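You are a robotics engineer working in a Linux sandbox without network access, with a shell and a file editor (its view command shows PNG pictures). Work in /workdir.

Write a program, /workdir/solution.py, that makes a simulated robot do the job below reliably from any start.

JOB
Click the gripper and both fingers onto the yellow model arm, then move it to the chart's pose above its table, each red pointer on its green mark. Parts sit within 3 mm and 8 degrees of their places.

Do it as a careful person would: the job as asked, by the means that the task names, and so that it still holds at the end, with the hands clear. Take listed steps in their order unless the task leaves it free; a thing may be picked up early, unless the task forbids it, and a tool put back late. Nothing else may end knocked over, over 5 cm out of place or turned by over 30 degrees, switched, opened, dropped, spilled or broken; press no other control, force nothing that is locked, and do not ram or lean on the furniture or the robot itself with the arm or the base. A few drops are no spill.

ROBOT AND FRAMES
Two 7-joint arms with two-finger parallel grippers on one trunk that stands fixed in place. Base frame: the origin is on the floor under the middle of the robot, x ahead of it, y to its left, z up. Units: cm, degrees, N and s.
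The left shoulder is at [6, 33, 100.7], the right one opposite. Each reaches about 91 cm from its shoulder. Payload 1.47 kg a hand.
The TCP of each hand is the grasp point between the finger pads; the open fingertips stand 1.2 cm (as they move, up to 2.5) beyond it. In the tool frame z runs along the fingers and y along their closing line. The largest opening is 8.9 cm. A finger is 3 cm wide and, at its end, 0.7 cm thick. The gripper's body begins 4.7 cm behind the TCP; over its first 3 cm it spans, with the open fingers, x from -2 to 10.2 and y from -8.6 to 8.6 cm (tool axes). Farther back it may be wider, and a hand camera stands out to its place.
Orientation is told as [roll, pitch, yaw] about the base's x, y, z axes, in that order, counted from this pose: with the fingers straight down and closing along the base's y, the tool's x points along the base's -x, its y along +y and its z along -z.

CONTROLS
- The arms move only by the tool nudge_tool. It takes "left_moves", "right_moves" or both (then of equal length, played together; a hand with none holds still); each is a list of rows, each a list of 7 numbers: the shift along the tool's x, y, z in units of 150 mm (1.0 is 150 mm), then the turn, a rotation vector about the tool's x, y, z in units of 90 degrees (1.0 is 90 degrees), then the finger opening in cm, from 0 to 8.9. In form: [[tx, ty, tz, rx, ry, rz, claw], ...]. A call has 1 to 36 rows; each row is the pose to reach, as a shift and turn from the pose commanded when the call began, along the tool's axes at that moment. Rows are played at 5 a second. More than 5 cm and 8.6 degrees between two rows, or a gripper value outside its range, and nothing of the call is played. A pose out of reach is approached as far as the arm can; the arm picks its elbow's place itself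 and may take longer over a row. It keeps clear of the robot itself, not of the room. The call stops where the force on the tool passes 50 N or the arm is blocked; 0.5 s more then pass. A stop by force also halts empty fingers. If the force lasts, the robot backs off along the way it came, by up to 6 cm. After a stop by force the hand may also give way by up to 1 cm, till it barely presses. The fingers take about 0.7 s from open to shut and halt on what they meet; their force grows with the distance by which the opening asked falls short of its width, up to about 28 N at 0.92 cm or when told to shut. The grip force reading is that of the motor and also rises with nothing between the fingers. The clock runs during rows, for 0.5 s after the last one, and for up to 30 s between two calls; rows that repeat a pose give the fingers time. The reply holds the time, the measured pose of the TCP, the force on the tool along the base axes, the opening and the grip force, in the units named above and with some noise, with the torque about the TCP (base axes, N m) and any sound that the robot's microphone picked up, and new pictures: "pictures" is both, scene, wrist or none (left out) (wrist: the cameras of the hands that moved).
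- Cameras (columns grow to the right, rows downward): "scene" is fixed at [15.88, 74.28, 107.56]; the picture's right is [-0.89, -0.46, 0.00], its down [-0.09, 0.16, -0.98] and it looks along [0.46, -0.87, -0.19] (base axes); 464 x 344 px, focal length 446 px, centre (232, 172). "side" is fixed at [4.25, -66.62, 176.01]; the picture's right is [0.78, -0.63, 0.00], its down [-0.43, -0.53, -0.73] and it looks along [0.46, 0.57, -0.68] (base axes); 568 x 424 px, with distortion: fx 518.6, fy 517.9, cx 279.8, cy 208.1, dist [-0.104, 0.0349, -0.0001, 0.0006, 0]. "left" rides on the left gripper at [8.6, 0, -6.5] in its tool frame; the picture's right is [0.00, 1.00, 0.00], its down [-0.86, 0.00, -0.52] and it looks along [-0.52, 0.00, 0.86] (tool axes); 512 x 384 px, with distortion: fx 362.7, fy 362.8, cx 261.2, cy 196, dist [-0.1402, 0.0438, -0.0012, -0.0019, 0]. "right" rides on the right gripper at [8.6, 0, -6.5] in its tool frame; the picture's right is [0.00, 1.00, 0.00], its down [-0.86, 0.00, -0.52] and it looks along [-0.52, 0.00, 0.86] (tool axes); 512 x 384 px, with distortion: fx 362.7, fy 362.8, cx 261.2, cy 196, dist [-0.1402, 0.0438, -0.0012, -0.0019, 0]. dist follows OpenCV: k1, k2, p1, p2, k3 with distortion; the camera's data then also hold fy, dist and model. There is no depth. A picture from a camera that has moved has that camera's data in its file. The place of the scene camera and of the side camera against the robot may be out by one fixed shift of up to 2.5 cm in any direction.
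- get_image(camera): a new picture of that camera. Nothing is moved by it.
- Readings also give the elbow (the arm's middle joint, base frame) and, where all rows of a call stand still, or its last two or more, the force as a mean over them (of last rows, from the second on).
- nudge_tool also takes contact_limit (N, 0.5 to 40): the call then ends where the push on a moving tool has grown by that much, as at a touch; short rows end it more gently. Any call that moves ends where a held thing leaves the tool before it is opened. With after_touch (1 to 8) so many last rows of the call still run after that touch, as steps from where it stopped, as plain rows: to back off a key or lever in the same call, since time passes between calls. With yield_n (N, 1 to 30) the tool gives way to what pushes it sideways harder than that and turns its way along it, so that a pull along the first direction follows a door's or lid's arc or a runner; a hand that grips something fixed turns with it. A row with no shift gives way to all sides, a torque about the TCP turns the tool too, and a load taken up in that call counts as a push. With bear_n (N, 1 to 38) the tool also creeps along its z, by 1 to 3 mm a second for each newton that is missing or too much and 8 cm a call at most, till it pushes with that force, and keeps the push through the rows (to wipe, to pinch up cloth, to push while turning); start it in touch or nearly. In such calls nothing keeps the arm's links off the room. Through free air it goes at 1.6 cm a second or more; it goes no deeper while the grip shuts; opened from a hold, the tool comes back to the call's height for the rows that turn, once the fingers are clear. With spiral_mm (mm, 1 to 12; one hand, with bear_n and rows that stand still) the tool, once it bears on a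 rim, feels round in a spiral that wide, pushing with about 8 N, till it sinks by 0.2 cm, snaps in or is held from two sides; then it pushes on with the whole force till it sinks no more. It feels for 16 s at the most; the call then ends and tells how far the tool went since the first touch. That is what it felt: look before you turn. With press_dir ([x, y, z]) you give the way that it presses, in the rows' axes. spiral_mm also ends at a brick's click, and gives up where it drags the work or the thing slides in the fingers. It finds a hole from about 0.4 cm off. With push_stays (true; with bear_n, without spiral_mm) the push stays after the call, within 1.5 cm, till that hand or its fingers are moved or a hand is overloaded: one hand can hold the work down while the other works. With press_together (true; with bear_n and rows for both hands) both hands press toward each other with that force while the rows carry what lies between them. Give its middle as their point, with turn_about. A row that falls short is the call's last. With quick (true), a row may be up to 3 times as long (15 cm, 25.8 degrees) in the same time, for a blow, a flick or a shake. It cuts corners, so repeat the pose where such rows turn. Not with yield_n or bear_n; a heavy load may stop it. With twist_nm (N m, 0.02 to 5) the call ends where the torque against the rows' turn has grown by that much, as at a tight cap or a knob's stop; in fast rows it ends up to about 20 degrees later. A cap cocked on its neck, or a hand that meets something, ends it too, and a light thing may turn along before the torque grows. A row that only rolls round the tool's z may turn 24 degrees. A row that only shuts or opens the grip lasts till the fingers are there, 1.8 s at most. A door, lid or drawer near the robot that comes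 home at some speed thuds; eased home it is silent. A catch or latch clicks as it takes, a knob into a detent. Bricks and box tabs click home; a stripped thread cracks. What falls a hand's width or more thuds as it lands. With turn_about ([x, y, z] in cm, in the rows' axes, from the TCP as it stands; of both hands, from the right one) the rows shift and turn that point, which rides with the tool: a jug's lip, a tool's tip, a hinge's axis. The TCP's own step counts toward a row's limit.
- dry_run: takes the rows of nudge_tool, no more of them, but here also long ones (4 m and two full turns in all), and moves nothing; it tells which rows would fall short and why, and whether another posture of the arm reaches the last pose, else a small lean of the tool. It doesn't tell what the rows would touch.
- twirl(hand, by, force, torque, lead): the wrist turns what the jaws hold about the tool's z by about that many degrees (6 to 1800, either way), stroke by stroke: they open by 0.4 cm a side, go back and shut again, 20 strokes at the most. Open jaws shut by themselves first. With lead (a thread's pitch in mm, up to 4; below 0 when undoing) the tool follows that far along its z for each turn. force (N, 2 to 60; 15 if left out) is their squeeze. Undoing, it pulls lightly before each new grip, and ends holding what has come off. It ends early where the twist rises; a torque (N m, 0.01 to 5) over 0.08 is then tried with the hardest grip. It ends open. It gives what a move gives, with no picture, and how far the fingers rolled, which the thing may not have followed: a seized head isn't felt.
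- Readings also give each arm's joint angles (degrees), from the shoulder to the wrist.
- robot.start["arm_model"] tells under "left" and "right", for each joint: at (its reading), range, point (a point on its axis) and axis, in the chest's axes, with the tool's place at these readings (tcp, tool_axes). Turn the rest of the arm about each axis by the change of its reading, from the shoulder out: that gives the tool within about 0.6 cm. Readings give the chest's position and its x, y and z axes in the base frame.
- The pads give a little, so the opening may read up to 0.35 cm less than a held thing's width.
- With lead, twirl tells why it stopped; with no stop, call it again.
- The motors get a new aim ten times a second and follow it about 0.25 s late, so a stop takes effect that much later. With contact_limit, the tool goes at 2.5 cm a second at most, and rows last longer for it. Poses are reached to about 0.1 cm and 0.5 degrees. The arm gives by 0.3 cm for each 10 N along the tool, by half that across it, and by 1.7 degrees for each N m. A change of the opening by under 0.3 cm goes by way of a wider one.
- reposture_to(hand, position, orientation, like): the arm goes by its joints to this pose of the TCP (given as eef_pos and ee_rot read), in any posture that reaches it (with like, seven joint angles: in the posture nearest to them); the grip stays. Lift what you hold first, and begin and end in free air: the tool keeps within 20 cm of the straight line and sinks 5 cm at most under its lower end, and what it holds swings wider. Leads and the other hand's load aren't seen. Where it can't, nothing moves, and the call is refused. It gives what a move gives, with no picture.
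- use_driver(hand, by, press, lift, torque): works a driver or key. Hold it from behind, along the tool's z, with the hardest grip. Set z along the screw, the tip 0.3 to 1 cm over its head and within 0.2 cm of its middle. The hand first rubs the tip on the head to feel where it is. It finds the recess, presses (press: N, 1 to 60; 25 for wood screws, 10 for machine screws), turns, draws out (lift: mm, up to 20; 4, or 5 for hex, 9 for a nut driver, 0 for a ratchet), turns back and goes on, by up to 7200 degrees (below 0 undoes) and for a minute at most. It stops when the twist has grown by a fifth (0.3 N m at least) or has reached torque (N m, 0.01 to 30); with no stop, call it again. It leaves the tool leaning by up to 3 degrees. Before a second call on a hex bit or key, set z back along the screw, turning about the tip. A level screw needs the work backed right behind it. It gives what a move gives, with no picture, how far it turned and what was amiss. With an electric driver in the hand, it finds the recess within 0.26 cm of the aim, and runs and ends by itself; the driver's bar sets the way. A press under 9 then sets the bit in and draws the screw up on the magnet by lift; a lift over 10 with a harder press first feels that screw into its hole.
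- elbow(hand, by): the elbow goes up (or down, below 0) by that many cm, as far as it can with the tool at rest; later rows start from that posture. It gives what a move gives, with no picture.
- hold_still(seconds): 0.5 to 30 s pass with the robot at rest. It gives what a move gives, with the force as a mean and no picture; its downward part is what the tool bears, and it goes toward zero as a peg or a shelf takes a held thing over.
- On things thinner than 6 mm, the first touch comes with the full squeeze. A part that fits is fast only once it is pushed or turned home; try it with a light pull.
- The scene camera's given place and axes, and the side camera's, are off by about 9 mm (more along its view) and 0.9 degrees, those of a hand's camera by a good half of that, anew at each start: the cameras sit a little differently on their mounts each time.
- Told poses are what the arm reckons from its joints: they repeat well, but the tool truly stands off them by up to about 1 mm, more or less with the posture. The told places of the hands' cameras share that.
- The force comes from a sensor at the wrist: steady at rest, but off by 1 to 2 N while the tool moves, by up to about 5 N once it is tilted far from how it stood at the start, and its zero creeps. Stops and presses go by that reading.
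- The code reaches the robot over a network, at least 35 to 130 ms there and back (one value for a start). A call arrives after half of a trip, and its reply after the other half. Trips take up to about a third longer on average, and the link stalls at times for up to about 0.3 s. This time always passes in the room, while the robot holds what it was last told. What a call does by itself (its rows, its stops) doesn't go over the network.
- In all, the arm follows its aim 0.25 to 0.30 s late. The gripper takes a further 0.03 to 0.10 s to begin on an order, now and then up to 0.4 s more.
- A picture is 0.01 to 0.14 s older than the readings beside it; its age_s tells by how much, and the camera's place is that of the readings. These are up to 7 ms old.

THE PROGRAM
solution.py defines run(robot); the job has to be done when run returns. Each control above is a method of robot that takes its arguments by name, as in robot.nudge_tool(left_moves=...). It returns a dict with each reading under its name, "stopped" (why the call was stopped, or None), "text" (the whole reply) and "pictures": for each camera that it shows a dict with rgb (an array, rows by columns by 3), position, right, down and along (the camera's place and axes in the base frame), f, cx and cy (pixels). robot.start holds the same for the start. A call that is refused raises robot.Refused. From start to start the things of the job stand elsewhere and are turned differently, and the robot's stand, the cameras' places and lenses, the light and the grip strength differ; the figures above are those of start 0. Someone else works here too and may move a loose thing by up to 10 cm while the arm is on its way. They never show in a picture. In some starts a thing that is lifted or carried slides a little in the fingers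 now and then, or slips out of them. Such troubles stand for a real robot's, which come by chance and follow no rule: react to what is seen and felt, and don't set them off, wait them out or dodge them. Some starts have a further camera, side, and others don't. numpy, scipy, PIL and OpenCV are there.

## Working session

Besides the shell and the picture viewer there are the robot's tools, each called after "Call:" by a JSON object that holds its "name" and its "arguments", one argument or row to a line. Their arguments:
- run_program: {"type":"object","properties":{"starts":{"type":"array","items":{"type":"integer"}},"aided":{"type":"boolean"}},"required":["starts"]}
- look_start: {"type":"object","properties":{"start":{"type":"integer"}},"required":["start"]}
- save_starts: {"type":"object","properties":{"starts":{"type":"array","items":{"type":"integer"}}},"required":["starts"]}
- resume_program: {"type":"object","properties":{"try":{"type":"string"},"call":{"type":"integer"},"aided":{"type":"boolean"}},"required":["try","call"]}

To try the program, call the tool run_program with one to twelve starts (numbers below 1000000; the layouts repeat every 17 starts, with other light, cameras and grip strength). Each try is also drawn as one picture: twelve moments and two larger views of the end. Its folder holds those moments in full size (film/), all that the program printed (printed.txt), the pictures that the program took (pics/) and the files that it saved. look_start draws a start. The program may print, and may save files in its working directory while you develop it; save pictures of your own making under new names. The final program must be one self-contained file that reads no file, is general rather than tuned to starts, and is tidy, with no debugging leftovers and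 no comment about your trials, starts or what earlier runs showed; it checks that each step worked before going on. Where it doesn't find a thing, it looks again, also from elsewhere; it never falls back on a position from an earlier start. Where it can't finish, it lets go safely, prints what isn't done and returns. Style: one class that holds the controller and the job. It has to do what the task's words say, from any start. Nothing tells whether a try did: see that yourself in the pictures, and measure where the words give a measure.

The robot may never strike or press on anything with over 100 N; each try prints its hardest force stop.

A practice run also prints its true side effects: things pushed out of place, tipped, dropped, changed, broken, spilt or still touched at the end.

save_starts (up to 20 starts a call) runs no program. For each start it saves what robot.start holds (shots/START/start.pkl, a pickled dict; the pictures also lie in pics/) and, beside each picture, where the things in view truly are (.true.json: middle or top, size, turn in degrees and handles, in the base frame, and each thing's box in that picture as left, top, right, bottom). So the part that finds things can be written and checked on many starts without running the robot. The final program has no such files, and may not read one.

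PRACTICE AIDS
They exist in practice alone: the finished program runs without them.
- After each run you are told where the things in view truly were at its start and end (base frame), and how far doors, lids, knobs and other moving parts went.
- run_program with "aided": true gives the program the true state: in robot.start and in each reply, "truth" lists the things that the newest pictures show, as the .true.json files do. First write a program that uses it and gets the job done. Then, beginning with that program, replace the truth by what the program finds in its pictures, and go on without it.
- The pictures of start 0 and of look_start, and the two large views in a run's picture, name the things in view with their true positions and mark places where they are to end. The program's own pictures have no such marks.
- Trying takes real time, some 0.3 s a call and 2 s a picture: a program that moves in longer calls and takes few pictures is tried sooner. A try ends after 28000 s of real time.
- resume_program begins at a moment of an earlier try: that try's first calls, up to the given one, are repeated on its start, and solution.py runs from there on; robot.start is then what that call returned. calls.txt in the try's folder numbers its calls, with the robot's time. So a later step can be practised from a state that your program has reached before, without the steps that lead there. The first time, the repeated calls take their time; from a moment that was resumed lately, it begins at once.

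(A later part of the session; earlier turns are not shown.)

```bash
            return postures

        if clear(ends):
            return ends
        for spread in (6, 10, 14, 18, 24, 30):
            tries = []
            for _ in range(12):
                a, b = eased(spread)
                between = (a + b) / 2 + self.random.normal(0, spread, 7) + [0, -spread, 0, 0, 0, 0, 0]
                between = np.clip(between, chain.low + 12, chain.high - 12)
                tries += [[start, a, goal], [start, b, goal], [start, a, b, goal], [start, a, between, b, goal]]
            for corners in sorted(tries, key=lambda corners: len(straight(corners))):
                if clear(corners):
                    return np.array(corners)
        return None

    def travel(self, hand, posture, goal):
        """Takes the arm by its joints, along a clear way, to that posture at the goal pose."""
        corners = self.route(hand, posture)
        if corners is None:
            return False
        postures = np.concatenate([np.linspace(a, b, int(np.abs(b - a).max() / 70) + 2)[1:]
                                   for a, b in zip(corners, corners[1:])])
        for posture, pose in zip(postures, [*forward(self.chains[hand], postures)[0][:-1], goal]):
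            try:
                reply = self.robot.reposture_to(hand=hand, position=pose[:3, 3].tolist(), like=posture.tolist(),
                                                orientation=[float(a) for a in roll_pitch_yaw(pose @ FINGERS_DOWN)])
            except self.robot.Refused:
                return False
            if not self.note(hand, reply, pose) or self.lost():
                return False
        return True

    def park(self, hand):
        posture = self.parking[hand]
        for _ in range(4):
            if np.abs(self.posture(hand) - posture).max() < 12:
                return
            if self.travel(hand, posture, forward(self.chains[hand], posture[None])[0][0]):
                return
        raise RuntimeError(f"the {hand} arm found no way to its parking place")

    def reach(self, choices):
        """Takes a hand to the start of the first choice that it can get to, and gives that choice."""
        for choice in choices[:6]:
            self.park(OTHER[choice.hand])
            if self.travel(choice.hand, choice.posture, choice.path[0]):
                return choice
            if self.lost():
                break
        return None

    # ------------------------------------------------------------------------ looking

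    def picture(self, hand):
        """Lets the hand come to rest and takes a picture with its camera."""
        self.move(hand, [self.aim[hand]])
        view = make_view(self.robot.get_image(camera=hand)["pictures"][hand], hand, self.tool(hand), self.width(hand))
        view.pose = view.told @ self.mounts[hand]
        return view

    def look(self, eye, target, hands=HANDS, liked_roll=None):
        """A picture of the target from that place, or from the nearest one that a hand can get to."""
        options = []
        for hand in hands:
            busy = 0.0 if np.abs(self.posture(hand) - self.parking[hand]).max() > 12 else 0.7
            for move in (0 * X, -5 * X, 5 * Z, 5 * Z - 8 * X, 8 * Z + 6 * X):
                along = unit(np.subtract(target, eye + move))
                down = unit(np.cross(along, Y))
                camera = frame(eye + move, np.column_stack([np.cross(down, along), down, along]))
                rolls = np.arange(-180, 180, 30)
                poses = [camera @ turn(Z, -roll - (liked_roll or 0)) @ turn(X, -5) @ inv(self.lens[hand] @ self.mounts[hand])
                         for roll in rolls]
                options += [SimpleNamespace(hand=hand, path=[pose], cost=busy + np.linalg.norm(move) / 3
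                                            + abs(roll) / (150 if liked_roll is None else 30))
                            for pose, roll, room in zip(poses, rolls, self.hand_room(poses, 8.9, self.obstacles()))
                            if room > 1.5]
        choice = self.reach(self.choose(options))
        if not choice:
            return []
        self.set_claw(choice.hand, 8.9)
        return [self.picture(choice.hand)]

    def find_kit(self):
        """Finds the pegboard that the model arm stands on; gives the view that showed it."""
        views = [make_view(self.robot.start["pictures"][hand], hand, self.tool(hand), self.width(hand)) for hand in HANDS]
        for hand in HANDS:
            self.move(hand, [shift(z=max(0.0, 112 - self.tool(hand)[2, 3])) @ self.aim[hand]], step=3.0)
        places = [(30, 14), (30, -12), (22, -35), (22, 38), (42, 10)]
        while True:
            for view in views:
                covered = silhouette(view, own_fingers(view), 6)
                lattice = hole_lattice(dark_dots(view, TABLE + 1, (20, -60), (90, 60), covered))
                kit, score = match_board(view, *lattice, covered) if lattice else (None, 0)
                if score > 0.35:
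                    self.kit = kit
                    self.map_room([view])
                    return view
            if not places:
                raise RuntimeError("the model arm's board was not found")
            x, y = places.pop(0)
            views = self.look(np.array([x - 4, y, 120]), (x + 20, y * 0.7, TABLE), liked_roll=0)

    def sweep(self):
        """Views of the board and of the table round it, from both hands."""
        views = []
        for hand, stations in SURVEY.items():
            for eye, target, roll in stations:
                new = self.look(apply(self.kit, eye), apply(self.kit, target), [hand], roll)
                self.map_room(new)
                views += new
        return views

    def survey(self, first_view):
        """Sweeps the table, and calibrates the hands' cameras on the board's holes."""
        views = self.sweep()
        for whole_board in (True, False):
            sightings = [(view, *holes) for view in [first_view, *views] for holes in [board_holes(view, self.kit, self.joints)]
                         if holes and (not whole_board or (np.ptp(holes[0], axis=0)[:2] / PITCH > np.add(HOLES, -1.5)).all())]
            if any(sum(view.hand == hand for view, _, _ in sightings) < 2 - whole_board for hand in HANDS):
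                raise RuntimeError("the board was not seen well enough")
            self.kit, self.mounts = calibrate(sightings, self.kit)
            for view in [first_view, *views]:
                view.pose = view.told @ self.mounts[view.hand]
        self.table = self.kit[2, 3] - 1
        self.bare[:] = False
        self.map_room([first_view, *views])
        return views

    def map_room(self, views):
        self.bare |= distance(MAP + 0.5 * Z, placed(self.kit, [BOARD])) < 1.5
        for view in views:
            self.bare |= bare_table(view, self.kit, self.joints)
        self.heights = room_heights(self.bare, self.kit[0, 3] - 18, self.kit[1, 3] + 18)

    # ------------------------------------------------------------------------ keeping track of the loose things

    def unaccounted(self, kind):
        """How many things of that kind are neither mounted, held nor known on the table."""
        known = [thing.kind for thing in self.loose + [self.held] if thing]
        known += [part for (part, _), there in zip(PARTS, self.seated) if there]
        return (2 if kind is FINGER else 1) - sum(other is kind for other in known)

    def spot(self, views, kind, rest, low, high):
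        """Things of that kind and rest that the views show between the corners, the clearest first."""
        solids, found = self.obstacles(), []
        board = apply(self.kit @ BOARD.pose, outline(BOARD, 1.0)[0])[:, :2]
        levels = [(low, high, self.table), (np.maximum(low, board.min(0)), np.minimum(high, board.max(0)), self.table + 1)]
        for merit, pose in sorted((guess for a, b, level in levels if (b > a).all()
                                   for guess in guesses(views, kind, rest, a, b, level)), key=lambda guess: -guess[0]):
            ring = middle(kind, pose) + outline(cylinder(np.eye(4), kind.solids[0].half.max() + 1.8, 1), 0.7)[0]
            free = distance(surface(placed(pose, kind.solids[:1]), 0.5), solids).min() > -0.3
            if len(found) < 4 and merit > 0.26 and free and on_map(self.bare, ring).mean() > 0.72:
                pose, share = settle(views, kind, pose, solids)
                if share > 0.3 and stands_out(views, kind, pose, solids):
                    found.append(SimpleNamespace(kind=kind, pose=pose, merit=merit + share, failures=0))
        return found

    def take_stock(self, views, place=None):
        """Adds the things that are unaccounted for, as far as the views show them (near that place)."""
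        low, high = (place[:2] - 15, place[:2] + 15) if place is not None else self.kit[:2, 3] + [[-30, -52], [24, 26]]
        for view in views:
            view.covered = silhouette(view, own_fingers(view) + self.model_solids()[len(FIXTURE):], 2)
        for kind in (GRIPPER, STAND, FINGER):
            if self.unaccounted(kind) > 0:
                found = [thing for rest in kind.rests[:3] for thing in self.spot(views, kind, rest, low, high)]
                for thing in sorted(found, key=lambda thing: -thing.merit):
                    free = distance(surface(placed(thing.pose, kind.solids[:1]), 0.5), self.obstacles()).min() > -0.3
                    if self.unaccounted(kind) > 0 and free:
                        self.loose.append(thing)

    def search_near(self, place):
        """Looks at that place of the table from three sides for whatever is unaccounted for."""
        target = np.array([*place[:2], self.table])
        views = [view for side in ((-16, 0, 30), (-5, 15, 30), (-5, -15, 30)) for view in self.look(target + side, target)]
        self.map_room(views)
        self.forget_moved(views)
        self.take_stock(views, target)

    def forget_moved(self, views):
        """Forgets the things that the views should show and don't; gives the places where they were."""
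        places = []
        for thing in list(self.loose):
            others = self.obstacles(without=thing)
            corners = surface(placed(thing.pose, thing.kind.solids[:1]), 1.0)
            showing = [view for view, row in zip(views, colours_at(views, corners, others)) if np.isfinite(row).mean() > 0.8]
            if showing and not refine(showing, thing.kind, thing.pose, others)[1] > 0.25:
                self.loose = [other for other in self.loose if other is not thing]
                places.append(thing.pose[:3, 3])
        return places

    def find_again(self, kind):
        """Sweeps the table anew, then looks closer all round the kit, till a thing of that kind is known."""
        views = self.sweep()
        self.forget_moved(views)
        self.take_stock(views)
        for place in [(6, 12), (8, -12), (-20, 14), (-20, -12), (-14, -38), (4, -36)]:
            if any(thing.kind is kind for thing in self.loose):
                return
            self.search_near(apply(self.kit, (*place, 0)))
        if not any(thing.kind is kind for thing in self.loose):
            raise RuntimeError(f"the {kind.name} was not found")

    # ------------------------------------------------------------------------ picking up and setting down

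    def pick_options(self, thing, floor):
        """Ways to take the thing from the table with the pads above that plane of its own frame."""
        kind, others, options = thing.kind, self.obstacles(without=thing), []
        ground = (thing.pose[2, :3], lowest(drawn(kind, thing.pose)) + 0.2 - thing.pose[2, 3])
        for grasp in grasps(kind, [ground, floor]):
            tool = thing.pose @ grasp.pose
            lean = np.degrees(np.arccos(np.clip(-tool[2, 2], -1, 1)))
            if lean > 62 or abs(tool[2, 1]) > 0.1:
                continue
            for spare in (2.2, 1.2):
                room = self.hand_room([tool @ shift(z=-back) for back in (0, 1, 2, 3.5, 5, 7, 9)], grasp.width + spare, others)
                if room.min() > 0.3:
                    cost = grasp.cost + (lean / 40) ** 2 + (2.2 - spare) + 1.5 * max(0, 1.0 - room[1:].min())
                    options += [SimpleNamespace(hand=hand, path=[tool @ shift(z=-9), tool], cost=cost + 0.2 * grasp.width,
                                                thing=thing, grasp=grasp, opening=grasp.width + spare) for hand in HANDS]
                    break
        return options

    def pick(self, choices):
        """Takes up a thing as one of the choices says, with a close look before each step toward it."""
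        choice = self.reach(choices)
        if not choice:
            return False
        hand, thing, views = choice.hand, choice.thing, []
        self.set_claw(hand, choice.opening)
        others, expected = self.obstacles(without=thing), thing.pose
        for back in (3.0, 0.0):
            views.append(self.picture(hand))
            thing.pose, share = refine(views, thing.kind, thing.pose, others, (0.15, 0.15, 0.05, 4), (7, 4, 2.5, 1.5))
            far, turned = gap(expected, thing.pose)
            still = refine(views[-1:], thing.kind, thing.pose, others, (0.02, 0.02, 0.02, 1), (2,))[1]
            if still < 0.25 or far > 0.7 or turned > 15 or not self.move(
                    hand, [thing.pose @ choice.grasp.pose @ shift(z=-back)], step=0.5, contact_limit=6):
                break
        else:
            if self.grip(hand, choice.grasp.width):
                self.loose = [other for other in self.loose if other is not thing]
                self.held = SimpleNamespace(hand=hand, kind=thing.kind, grip=inv(self.tool(hand)) @ thing.pose,
                                            width=self.width(hand), opening=choice.opening)
                self.move(hand, [shift(z=0.8) @ self.aim[hand], shift(z=0.8) @ self.aim[hand] @ shift(z=-7)], step=1.0)
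                return True
            self.set_claw(hand, choice.opening)
        self.move(hand, [choice.path[0]], step=1.0)
        self.loose = [other for other in self.loose if other is not thing]
        self.search_near(expected[:3, 3])
        return False

    def lost(self):
        return self.held is not None and abs(self.width(self.held.hand) - self.held.width) > 0.5

    def release(self, away):
        """Opens the hand and draws it back."""
        hand, opening, self.held = self.held.hand, self.held.opening, None
        self.set_claw(hand, opening)
        self.move(hand, [self.aim[hand] @ shift(z=-away)], step=1.0)

    def recover(self):
        """After a part has left the fingers: looks for it under the hand."""
        place = self.tool(self.held.hand)[:3, 3]
        self.release(0.0)
        self.search_near(place)

    def put_down(self):
        """Sets the held part on a free spot of the table, resting as handily as the grip allows."""
        held, solids, options = self.held, self.obstacles(), []
        spots = apply(self.kit, [(x, y, -1) for x in (-20, -12, -4) for y in (-6, -14, 2, -28, 10)])
        for rank, rest in enumerate(held.kind.rests):
            for roll in range(0, 360, 90):
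                pose = resting(held.kind, rest @ turn(Z, roll))
                tool = pose @ inv(held.grip)
                if tool[2, 2] > -0.45 or lowest(placed(tool, pad_solids(held.opening))) < 0.05:
                    continue
                for spot in spots[distance(spots + Z, solids) > 4.5][:4]:
                    for yaw in range(0, 360, 45):
                        end = shift(*spot) @ turn(Z, yaw) @ tool
                        path = [shift(z=5) @ end, end, end @ shift(z=-6)]
                        if self.hand_room(path, held.opening, solids).min() > 0.25:
                            options.append(SimpleNamespace(hand=held.hand, path=path, cost=2 * rank + 1 + tool[2, 2]))
        choice = None if self.lost() else self.reach(self.choose(options))
        if self.lost():
            return self.recover()
        if not choice:
            raise RuntimeError(f"no place was found to set the {held.kind.name} down")
        self.move(held.hand, [shift(z=-0.6) @ choice.path[1]], step=0.2, contact_limit=3)
        self.release(6.0)
        self.search_near(choice.path[1][:3, 3])

    # ------------------------------------------------------------------------ mounting the parts

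    def seat_options(self, hand, kind, grip, width):
        """Ways to bring a part that is held like that onto a free seat."""
        solids, options = self.obstacles(), []
        for index, (part, _) in enumerate(PARTS):
            for k in range(kind.symmetry * (part is kind and not self.seated[index])):
                spin = turn(Z, 360 / kind.symmetry * k)
                seat = self.part_pose(index) @ spin
                path = [seat @ shift(z=3) @ inv(grip), seat @ inv(grip), seat @ inv(grip) @ shift(z=-3.5)]
                room = min(self.hand_room(interpolate(path[:2], 1.0), width, solids).min(),
                           self.hand_room(interpolate(path[1:], 1.0), width + 1.2, solids).min())
                if room > 0.2:
                    options.append(SimpleNamespace(hand=hand, path=path, cost=0.8 * index, index=index, spin=spin))
        return options

    def mount_next(self):
        """One attempt to fetch a part that is still loose and to seat it."""
        kind = PARTS[self.seated.index(False)][0]
        if not any(thing.kind is kind for thing in self.loose):
            self.find_again(kind)
        things, costs = [thing for thing in self.loose if thing.kind is kind], {}

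        def seating(option):
            grip = inv(option.grasp.pose)
            key = (option.hand, option.grasp.width, *np.round(grip[:3, 2:], 1).ravel())
            if key not in costs:
                choices = self.choose(self.seat_options(option.hand, kind, grip, option.grasp.width))
                costs[key] = choices[0].total if choices else np.inf
            return costs[key]

        for thing in sorted(things, key=lambda thing: np.linalg.norm(thing.pose[:2, 3] - self.kit[:2, 3])):
            choices = self.choose(self.pick_options(thing, (Z, 0.5)), seating)
            if choices:
                return self.pick(choices) and self.seat()
        self.shift_part(things)

    def shift_part(self, things):
        """Turns a part over, or moves it into the open, where no grip on it leads to its seat."""
        for rank in range(len(things[0].kind.rests)):
            options = []
            for thing, roll in [(thing, roll) for thing in things for roll in range(0, 360, 90)]:
                pose = resting(thing.kind, thing.kind.rests[rank] @ turn(Z, roll))
                options += [option for option in self.pick_options(thing, (pose[2, :3], 0.3 - pose[2, 3]))
                            if (pose @ option.grasp.pose)[2, 2] < -0.55]
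            choices = self.choose(options)
            if choices:
                return self.pick(choices) and self.put_down()
        raise RuntimeError(f"the {things[0].kind.name} cannot be gripped where it is")

    def measure_grip(self, view):
        """Updates where the part sits between the pads, in which it may have slid or turned."""
        held = self.held

        def fitted(start, spread, reaches):
            def moved(v):
                return shift(v[0], 0, v[1] + 1.5) @ turn(Y, v[2]) @ shift(z=-1.5) @ start

            values, shares = fit_edges([view], lambda v: drawn(held.kind, view.tool @ moved(v)), spread, (), reaches)
            return moved(values), np.nan_to_num(shares[0])

        held.grip, share = fitted(held.grip, (0.04, 0.04, 0.7), (4, 2.5, 1.5))
        return share

    def measure_seat(self, view, index):
        """The seat's pose as this view has it."""
        others = self.obstacles() + placed(view.tool @ self.held.grip, self.held.kind.solids)

        def frames(v):
            return link_frames(shift(*v[:3]) @ self.kit, self.joints + [0, 0, 0, v[3], v[4]])

        def head(v):
            wrist, flange = frames(v)[3:]
            if index == 0:
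                return placed(wrist, LINKS[3][:1]) + placed(flange, LINKS[4])
            return drawn(GRIPPER, flange)

        values, _ = fit_edges([view], head, (0.08, 0.08, 0.05, 0.5, 1.0), others, (8, 5, 3, 2, 1.5))
        return frames(values)[4] @ PARTS[index][1]

    def seat(self):
        """Carries the held part to its seat and presses it home, feeling round the seat if it doesn't go in."""
        held, hand = self.held, self.held.hand
        choice = None if self.lost() else self.reach(self.choose(self.seat_options(hand, held.kind, held.grip, held.width)))
        for aside in FEELING if choice else []:
            view = self.picture(hand)
            if self.lost():
                break
            self.measure_grip(view)
            seat = self.measure_seat(view, choice.index) @ choice.spin
            home = shift(*aside[0] * unit(np.cross(seat[:3, 2], view.tool[:3, 1])) + aside[1] * view.tool[:3, 1]) @ seat

            def tool_at(height):
                return home @ shift(z=height) @ inv(held.grip)

            self.move(hand, [tool_at(1.3)], step=0.5, rest=1, contact_limit=5)
            self.move(hand, [tool_at(-0.2)], step=0.1, contact_limit=6)
            snapped = self.heard("snap")
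            if not snapped and not self.lost() and (inv(home) @ self.tool(hand) @ held.grip)[2, 3] < 0.45:
                self.move(hand, [tool_at(-0.6)], step=0.08, contact_limit=12)
                snapped = self.heard("snap")
            if snapped:
                self.release(3.5)
                self.seated[choice.index] = True
                return self.confirm([self.picture(hand)])
            self.move(hand, [tool_at(3.0)], step=0.7)
        self.put_down()

    def confirm(self, views):
        """Checks that the views show the mounted parts in their places, and takes note of those that are gone."""
        for index in np.flatnonzero(self.seated):
            kind, pose = PARTS[index][0], self.part_pose(index)
            _, shares = fit_edges(views, lambda v: drawn(kind, pose @ shift(*v)), (0.08,) * 3, self.obstacles(), (4, 2.5, 1.5))
            if mean_share(shares) < 0.2:
                self.seated[index] = False
        if not self.seated[0]:
            self.seated = [False] * len(PARTS)

    # ------------------------------------------------------------------------ posing the model arm

    def inspect(self, number=2):
        """Views the model arm from its dials' side and measures its joints."""
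        turret, views = link_frames(self.kit, self.joints)[0], []
        centre = apply(inv(turret), np.mean([link_frames(self.kit, self.joints)[k][:3, 3] for k in (1, 2, 4)], axis=0))
        for side in [(-26, 12, 16), (-27, -10, 13), (-18, 20, 22), (-20, 0, 26)][:number]:
            views += self.look(apply(turret, centre + side), apply(turret, centre))

        def arm(joints):
            flange = link_frames(self.kit, joints)[4]
            parts = [s for (kind, seat), there in zip(PARTS, self.seated) if there for s in drawn(kind, flange @ seat)]
            return kit_solids(self.kit, joints)[len(FIXTURE):] + parts

        values, shares = fit_edges(views, lambda v: arm(self.joints + v), (3, 3, 3, 5, 5), placed(self.kit, FIXTURE))
        if not mean_share(shares) > 0.3:
            raise RuntimeError("the model arm is not seen where it should be")
        self.joints = self.joints + values
        return views

    def read_goal(self):
        """Takes the pose to reach from the green marks on the dials."""
        for number in (2, 4):
            turns = green_marks(self.inspect(number), self.kit, self.joints, self.obstacles())
            self.goal = np.where(np.isfinite(self.goal), self.goal, DETENT * np.round((self.joints + turns) / DETENT))
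            if np.isfinite(self.goal).all():
                return
        raise RuntimeError("the green marks were not all seen")

    def turn_joints(self, goal, link, holds):
        """Grips the link by one of the holds and leads it along while the joints go to the goal."""
        start, options = self.joints, []
        steps = [start + (goal - start) * share for share in np.linspace(0, 1, int(np.abs(goal - start).max() / 4) + 2)]
        for hold in holds:
            tools = [link_frames(self.kit, joints)[link] @ hold.pose for joints in steps]
            way_in, way_out = ([tool @ shift(z=-back) for back in (5, 3, 1.5, 0)] for tool in (tools[0], tools[-1]))
            rooms = [self.hand_room(way, hold.width + 2, self.obstacles(joints)).min()
                     for way, joints in ((way_in, start), (way_out, goal))]
            rooms += [self.hand_room([tool], hold.width + 1, self.obstacles(joints))[0]
                      for tool, joints in list(zip(tools, steps))[::4]]
            if min(rooms) > 0.25:
                options += [SimpleNamespace(hand=hand, path=[way_in[0], *tools[::3], tools[-1], way_out[0]], cost=hold.cost,
                                            tools=tools, width=hold.width) for hand in HANDS]
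        choice = self.reach(self.choose(options))
        if not choice:
            return False
        hand = choice.hand
        self.set_claw(hand, choice.width + 2)
        if self.move(hand, choice.tools[:1], step=0.5, contact_limit=6) and self.grip(hand, choice.width):
            self.move(hand, choice.tools[1:], rest=2, contact_limit=25)
            self.joints = steps[int(np.argmin([sum(np.divide(gap(tool, self.tool(hand)), (1, 5))) for tool in choice.tools]))]
        self.set_claw(hand, choice.width + 2)
        self.move(hand, [self.aim[hand] @ shift(z=-5)], step=1.0)
        return True

    def pose_arm(self, goal):
        """Twists the flange by the gripper, then leads the other four joints by the wrist's housing."""
        for _ in range(3):
            if abs(goal[4] - self.joints[4]) > 3 and self.seated[0]:
                holds = [SimpleNamespace(pose=hold.pose, width=hold.width, cost=hold.cost + 1 + hold.pose[2, 2])
                         for hold in grasps(GRIPPER, [(Z, 0.5)]) if hold.width < 3]
                self.turn_joints(np.r_[self.joints[:4], goal[4]], 4, holds)
            if np.abs(goal - self.joints)[:4].max() > 3:
                holds = [SimpleNamespace(pose=turn(X, roll) @ SIDEWAYS @ turn(Z, spin) @ turn(Y, lean)
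                                         @ shift(z=-0.1 - fingertip(3.0) - 1.5 * abs(np.sin(np.radians(lean)))),
                                         width=3.0, cost=abs(roll) / 15 + abs(lean) / 10)
                         for spin in (0, 180) for roll in (0, -15, 15) for lean in (0, -20, 20)]
                self.turn_joints(np.r_[goal[:4], self.joints[4]], 3, holds)
            self.views = self.inspect()
            if np.abs(goal - self.joints).max() <= 3:
                return

    def check(self):
        """Whether the latest views show all parts in place and every pointer on its mark."""
        self.confirm(self.views)
        turns = green_marks(self.views, self.kit, self.joints, self.obstacles())
        if not np.isfinite(turns).all():
            turns = green_marks(self.inspect(4), self.kit, self.joints, self.obstacles())
        return all(self.seated) and np.abs(self.goal - self.joints).max() <= 4 and not (np.abs(turns) > 12).any()
E
python3 - <<'E'
p='/workdir/dev/src/a_head.py'; s=open(p).read()
s+='OTHER = {"left": "right", "right": "left"}\n'; open(p,'w').write(s)
p='/workdir/dev/src/e_kin.py'; s=open(p).read()
s=s.replace('''def follow(chain''','''def parking_posture(chain, now):
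    """An easy posture with the hand raised beside its shoulder, clear of the table."""
    side = np.sign(chain.points[0, 1])
    goals = np.array([shift(24, side * 52, 114) @ turn(Z, yaw) @ FINGERS_DOWN for yaw in range(0, 360, 45)])
    postures, costs = solve_postures(chain, goals, now)
    return postures.reshape(-1, 7)[np.argmin(costs + np.abs(postures - now).max(2) / 200)]


def follow(chain''').replace("each postures is","each posture is")
open(p,'w').write(s)
p='/workdir/dev/src/f_room.py'; s=open(p).read()
s=s.replace("TALLEST = 27.5\n","TALLEST = 27.5\nGROUND_SPARE = 0.3  # The ground's height is known well, so a hand may come nearer to it than to other things.\n")
s=s.replace('''def bare_table''','''def on_map(values, points):
    cells = np.clip(((points[..., :2] - MAP[0, 0, :2]) / MAP_CELL).round().astype(int), 0, np.array(MAP.shape[:2]) - 1)
    return values[cells[..., 0], cells[..., 1]]


def bare_table''')
open(p,'w').write(s)
p='/workdir/dev/src/c_shapes.py'; s=open(p).read()
s=s.replace('''

def drawn(''','''# Where to try a seat, one after the other: so far along the pads, and so far across them.
FEELING = [(0, 0), (0, 0), (0.13, 0), (-0.13, 0), (0.06, 0.12), (-0.06, -0.12), (-0.06, 0.12), (0.06, -0.12),
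           (0.26, 0), (-0.26, 0), (0.39, 0), (-0.39, 0)]


def drawn(''')
open(p,'w').write(s)
E
cat > devbase.py <<'E'
import pickle, time, traceback
np.set_printoptions(precision=2,suppress=True,linewidth=200)
class Spy:
    def __init__(s,r): s.r=r; s.start=r.start; s.Refused=r.Refused; s.truth=r.start.get('truth'); s.n=0; s.wait=0; s.log=open('log.txt','w')
    def say(s,*a): print(*a,file=s.log,flush=True)
    def __getattr__(s,name):
        def f(**k):
            t=time.time(); s.n+=1
            try: rep=getattr(s.r,name)(**k)
            except s.r.Refused as e: s.say('   [%d %s] REFUSED'%(s.n,name),str(e)[:150]); raise
            finally: s.wait+=time.time()-t
            if rep.get('truth'): s.truth=rep['truth']
            ex=[l[:130] for l in rep['text'].split('\n') if not l.startswith(('left_','right_','chest','t:','taken','left joints allow','right joints allow','stops so far')) and l]
            if ex: s.say('   [%d %s]'%(s.n,name),ex)
            return rep
        return f
_refine,_fit,_settle=refine,fit_edges,settle
LAST=[None]
def fit_edges(*a,**k):
    r=_fit(*a,**k); LAST[0]=r; return r
class Dev(ModelArmJob):
    def __init__(s,robot):
        s.all=[]; s.t0=time.time(); s.tag=''
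        super().__init__(Spy(robot)); s.say=s.robot.say
    def picture(s,hand):
        v=super().picture(hand); v.truth=s.robot.truth; v.q=s.posture(hand); v.call=s.robot.n; v.tag=s.tag; v.joints=s.joints.copy(); v.seated=list(s.seated)
        v.held=s.held and (s.held.kind.name,s.held.grip.copy()); v.loose=[(t.kind.name,t.pose.copy()) for t in s.loose]; s.all.append(v); return v
    def err(s,kind,pose):
        T=[t for t in s.robot.truth or [] if t['name'].endswith(kind.name)]
        if not T: return ''
        c=apply(pose,[0,0,1.1]) if kind is FINGER else middle(kind,pose)
        t=min(T,key=lambda t:np.linalg.norm(c-t['centre']))
        return 'err %s tilt %s/%.0f'%(c-t['centre'],t.get('tilt'),np.degrees(np.arccos(np.clip(pose[2,2],-1,1))))
    def tj(s):
        d={t['name'].split()[-1]:t['now'] for t in s.robot.truth or [] if 'now' in t}
        return [d.get(k) for k in('turret','boom','forearm','wrist','flange')]
    def dump(s,**more):
        vs=[]
        for v in s.all:
            d={k:x for k,x in vars(v).items() if k not in('log','covered')}; d['rgb']=d['rgb'].astype(np.uint8); vs.append(d)
        pickle.dump(dict(views=vs,kit=s.kit,mounts=s.mounts,lens=s.lens,bare=s.bare,heights=s.heights,table=s.table,**more),open('dump.pkl','wb'))
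        print('real %.0f s, robot %.0f s; calls %d, pics %d'%(time.time()-s.t0,s.robot.wait,s.robot.n,len(s.all)))
def _wrap(name,after):
    f=getattr(ModelArmJob,name)
    def g(s,*a,**k):
        old=s.tag; n0=s.robot.n; t0=time.time(); w0=s.robot.wait; pre=s.held and s.held.grip.copy()
        if name not in('measure_grip','measure_seat','choose','route','reach'): s.tag=name
        try: r=f(s,*a,**k)
        finally: s.tag=old
        m=after(s,r,pre,*a)
        if m is not None: s.say('%s [%d-%d v%d cpu %.0f]'%(name,n0,s.robot.n,len(s.all)-1,time.time()-t0-s.robot.wait+w0),m)
        return r
    setattr(Dev,name,g)
_wrap('survey',lambda s,r,p,*a:(s.kit[:3,3],len(r)))
_wrap('take_stock',lambda s,r,p,*a:' | '.join('%s %s z%.1f m%.2f %s'%(t.kind.name,t.pose[:2,3]-s.kit[:2,3],t.pose[2,2],t.merit,s.err(t.kind,t.pose)) for t in s.loose))
_wrap('read_goal',lambda s,r,p,*a:s.goal)
_wrap('inspect',lambda s,r,p,*a:(s.joints,s.tj(),LAST[0][1],green_marks(r,s.kit,s.joints,s.obstacles())))
_wrap('pick',lambda s,r,p,c:(r,c[0].hand,'total %.1f lean %.0f open %.1f'%(c[0].total,np.degrees(np.arccos(np.clip(-c[0].path[0][2,2],-1,1))),c[0].opening),LAST[0][1],s.held and s.held.width))
_wrap('measure_grip',lambda s,r,p,v:('share %.2f'%r,difference(np.eye(4),s.held.grip@inv(p))[4:5],s.held.grip[:3,3]-p[:3,3],s.err(s.held.kind,v.tool@s.held.grip)))
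_wrap('measure_seat',lambda s,r,p,v,i:(i,LAST[0]))
_wrap('seat',lambda s,r,p:s.seated)
_wrap('confirm',lambda s,r,p,v:(s.seated,LAST[0]))
_wrap('turn_joints',lambda s,r,p,*a:(r,s.joints,s.tj()))
_wrap('check',lambda s,r,p:r)
_wrap('forget_moved',lambda s,r,p,v:r or None)
for _n in('put_down','recover','search_near','find_again','shift_part'): _wrap(_n,lambda s,r,p,*a:'')
_wrap('route',lambda s,r,p,*a:'NO ROUTE' if r is None else None)
_wrap('look',lambda s,r,p,*a:'NO VIEW' if not r else None)
E
cat > e9.py <<'E'
def run(robot):
    j=Dev(robot)
    try: j.run()
    finally: j.dump()
E
python3 build.py e9.py && python3 -m pyflakes ../solution.py
```

```text
1698 lines
python3.13: No module named pyflakes
```

Call:
{"name": "run_program", "arguments": {
  "starts": [6],
  "aided": true
}}

```text
start 6: the program ran to its end; ended at 215 s after 140 calls; force stops 0; side effects: none; picture: runs/014_start6/film.png
truly, at the start (base frame, cm): model gripper middle [35.5, 2.7, 75.2], turned -94.0 degrees; model finger middle [38.0, 9.2, 75.9], turned -27.0 degrees; model finger middle [56.0, -2.5, 76.9], turned 153.0 degrees; model arm flange middle [55.5, 4.7, 98.5], turned to 0.0 degrees (shut -30.0, open 150.0); model arm wrist middle [55.5, 4.7, 96.2], turned to -60.0 degrees (shut -90.0, open 120.0); model forearm middle [54.1, 10.6, 92.2], turned to 120.0 degrees (shut 0.0, open 120.0); model arm boom middle [53.1, 8.9, 86.3], turned to -60.0 degrees (shut -60.0, open 60.0); model arm turret middle [56.8, 5.4, 81.9], turned to 30.0 degrees (shut -120.0, open 120.0); parts block middle [47.7, 20.0, 74.9], turned -90.0 degrees; red hose plug middle [36.4, 40.3, 74.7], turned -7.0 degrees
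truly, at the end (base frame, cm): model gripper middle [46.6, -9.9, 89.0], turned -30.0 degrees; model finger middle [45.4, -9.3, 86.7], turned -120.0 degrees; model finger middle [47.7, -10.6, 86.7], turned 150.0 degrees; blue hose plug middle [40.0, 51.8, 74.7], turned -7.0 degrees; red hose plug middle [36.4, 40.3, 74.7], turned -7.0 degrees; yellow hose plug middle [43.6, 47.8, 74.7], turned -7.0 degrees
truly, parts that move: model arm flange turns from -30 (shut) to 150 (open) degrees: 0 at the start, -0.1 to 90 on the way, 90 at the end; model arm wrist turns from -90 (shut) to 120 (open) degrees: -60 at the start, -60.8 to 89.4 on the way, 89.3 at the end; model forearm turns from 0 (shut) to 120 (open) degrees: 120 at the start, 60.6 to 120 on the way, 60.6 at the end; model arm boom turns from -60 (shut) to 60 (open) degrees: -60 at the start, -60 to 30.2 on the way, 30.2 at the end; model arm turret turns from -120 (shut) to 120 (open) degrees: 30 at the start, -29.9 to 30 on the way, -29.9 at the end
Done: parts mounted, all pointers on their marks.
real 163 s, robot 147 s; calls 140, pics 26
```

```bash
cd /workdir; ls; ls runs | tail -20; cat runs/014_start6/log.txt; wc -l dev/src/*.py
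```

```text
dev
pics
runs
shots
solution.py
start0
tmp
009_start16
010_start0
010_start1
010_start10
010_start11
010_start2
010_start3
010_start4
010_start5
010_start6
010_start7
010_start8
010_start9
011_start12
011_start13
011_start14
011_start15
012_start6
013_start6
014_start6
survey [2-38 v9 cpu 3] (array([56.43,  5.18, 74.93]), 10)
take_stock [38-38 v9 cpu 6] gripper [-20.94  -2.49] z1.0 m1.57 err [-0.01 -0.01  0.02] tilt 0/0 | parts block [-8.71 14.84] z1.0 m1.36 err [ 0.01  0.02 -0.07] tilt 0/0 | finger [-0.36 -7.69] z1.0 m1.12 err [ 0.07 -0.   -0.11] tilt 0/0 | finger [-18.37   3.99] z1.0 m1.12 err [ 0.05 -0.02 -0.08] tilt 0/0
inspect [38-44 v11 cpu 0] (array([ 29.64, -60.21, 119.92, -60.17,   0.42]), [30.0, -60.0, 120.0, -60.0, 0.0], array([0.63, 0.67]), array([-59.48,  87.  , -61.39, 150.48,  89.54]))
read_goal [38-44 v11 cpu 0] [-30.  30.  60.  90.  90.]
pick [44-54 v13 cpu 0] (True, 'left', 'total 0.9 lean 0 open 4.8', array([0.96]), 2.6)
measure_grip [58-58 v14 cpu 0] ('share 0.67', array([-0.22]), array([-0.01,  0.  ,  0.  ]), 'err [ 0.01  0.15 -0.09] tilt 1/0')
measure_seat [58-58 v14 cpu 0] (0, (array([-0.01,  0.05,  0.02, -0.21,  0.14]), array([0.63])))
   [60 nudge_tool] ['heard: snap']
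confirm [64-64 v15 cpu 0] ([True, False, False], (array([ 0.02,  0.07, -0.  ]), array([0.92])))
seat [54-64 v15 cpu 0] [True, False, False]
pick [64-77 v17 cpu 0] (True, 'left', 'total 2.1 lean 15 open 3.4', array([0.82]), 1.21)
measure_grip [83-83 v18 cpu 0] ('share 0.58', array([-0.14]), array([-0.02, -0.  ,  0.01]), 'err [ 0.07  0.02 -0.1 ] tilt 0/0')
measure_seat [83-83 v18 cpu 0] (1, (array([ 0.05,  0.05, -0.  , -0.12,  0.07]), array([0.94])))
   [85 nudge_tool] ['heard: snap']
confirm [89-89 v19 cpu 0] ([True, True, False], (array([0.04, 0.09, 0.03]), array([0.68])))
seat [77-89 v19 cpu 0] [True, True, False]
pick [89-99 v21 cpu 0] (True, 'left', 'total 2.5 lean 0 open 3.4', array([0.71]), 1.21)
measure_grip [103-103 v22 cpu 0] ('share 0.58', array([0.44]), array([ 0.,  0., -0.]), 'err [-0.04  0.08 -0.03] tilt 1/1')
measure_seat [103-103 v22 cpu 0] (2, (array([-0.  ,  0.04, -0.02, -0.53,  0.18]), array([0.79])))
   [105 nudge_tool] ['heard: snap']
confirm [109-109 v23 cpu 0] ([True, True, True], (array([0.  , 0.04, 0.04]), array([0.81])))
seat [99-109 v23 cpu 0] [True, True, True]
   [114 nudge_tool] ['heard: click, click, click']
turn_joints [109-116 v23 cpu 1] (True, array([ 29.64, -60.21, 119.92, -60.17,  90.  ]), [30.0, -60.0, 120.0, -60.3, 89.6])
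   [124 nudge_tool] ['heard: click, click, click']
   [125 nudge_tool] ['heard: click, click, click, click']
   [126 nudge_tool] ['heard: click, click, click, click']
turn_joints [116-128 v23 cpu 1] (True, array([-30.,  30.,  60.,  90.,  90.]), [-29.9, 30.2, 60.6, 89.3, 90.0])
inspect [128-138 v25 cpu 1] (array([-30.15,  29.87,  60.98,  89.38,  90.08]), [-29.9, 30.2, 60.6, 89.3, 90.0], array([0.7 , 0.66]), array([-0.29, -1.  ,  1.  , -0.48,  1.07]))
confirm [138-138 v25 cpu 0] ([True, True, True], (array([ 0.  , -0.01, -0.03]), array([0.96, 0.97])))
check [138-138 v25 cpu 0] True
   12 dev/src/a_head.py
  180 dev/src/b_geom.py
  145 dev/src/c_shapes.py
  209 dev/src/d_cam.py
   65 dev/src/d_edge.py
  114 dev/src/e_kin.py
   47 dev/src/f_room.py
  128 dev/src/g_find.py
  721 dev/src/z_job.py
 1621 total
```

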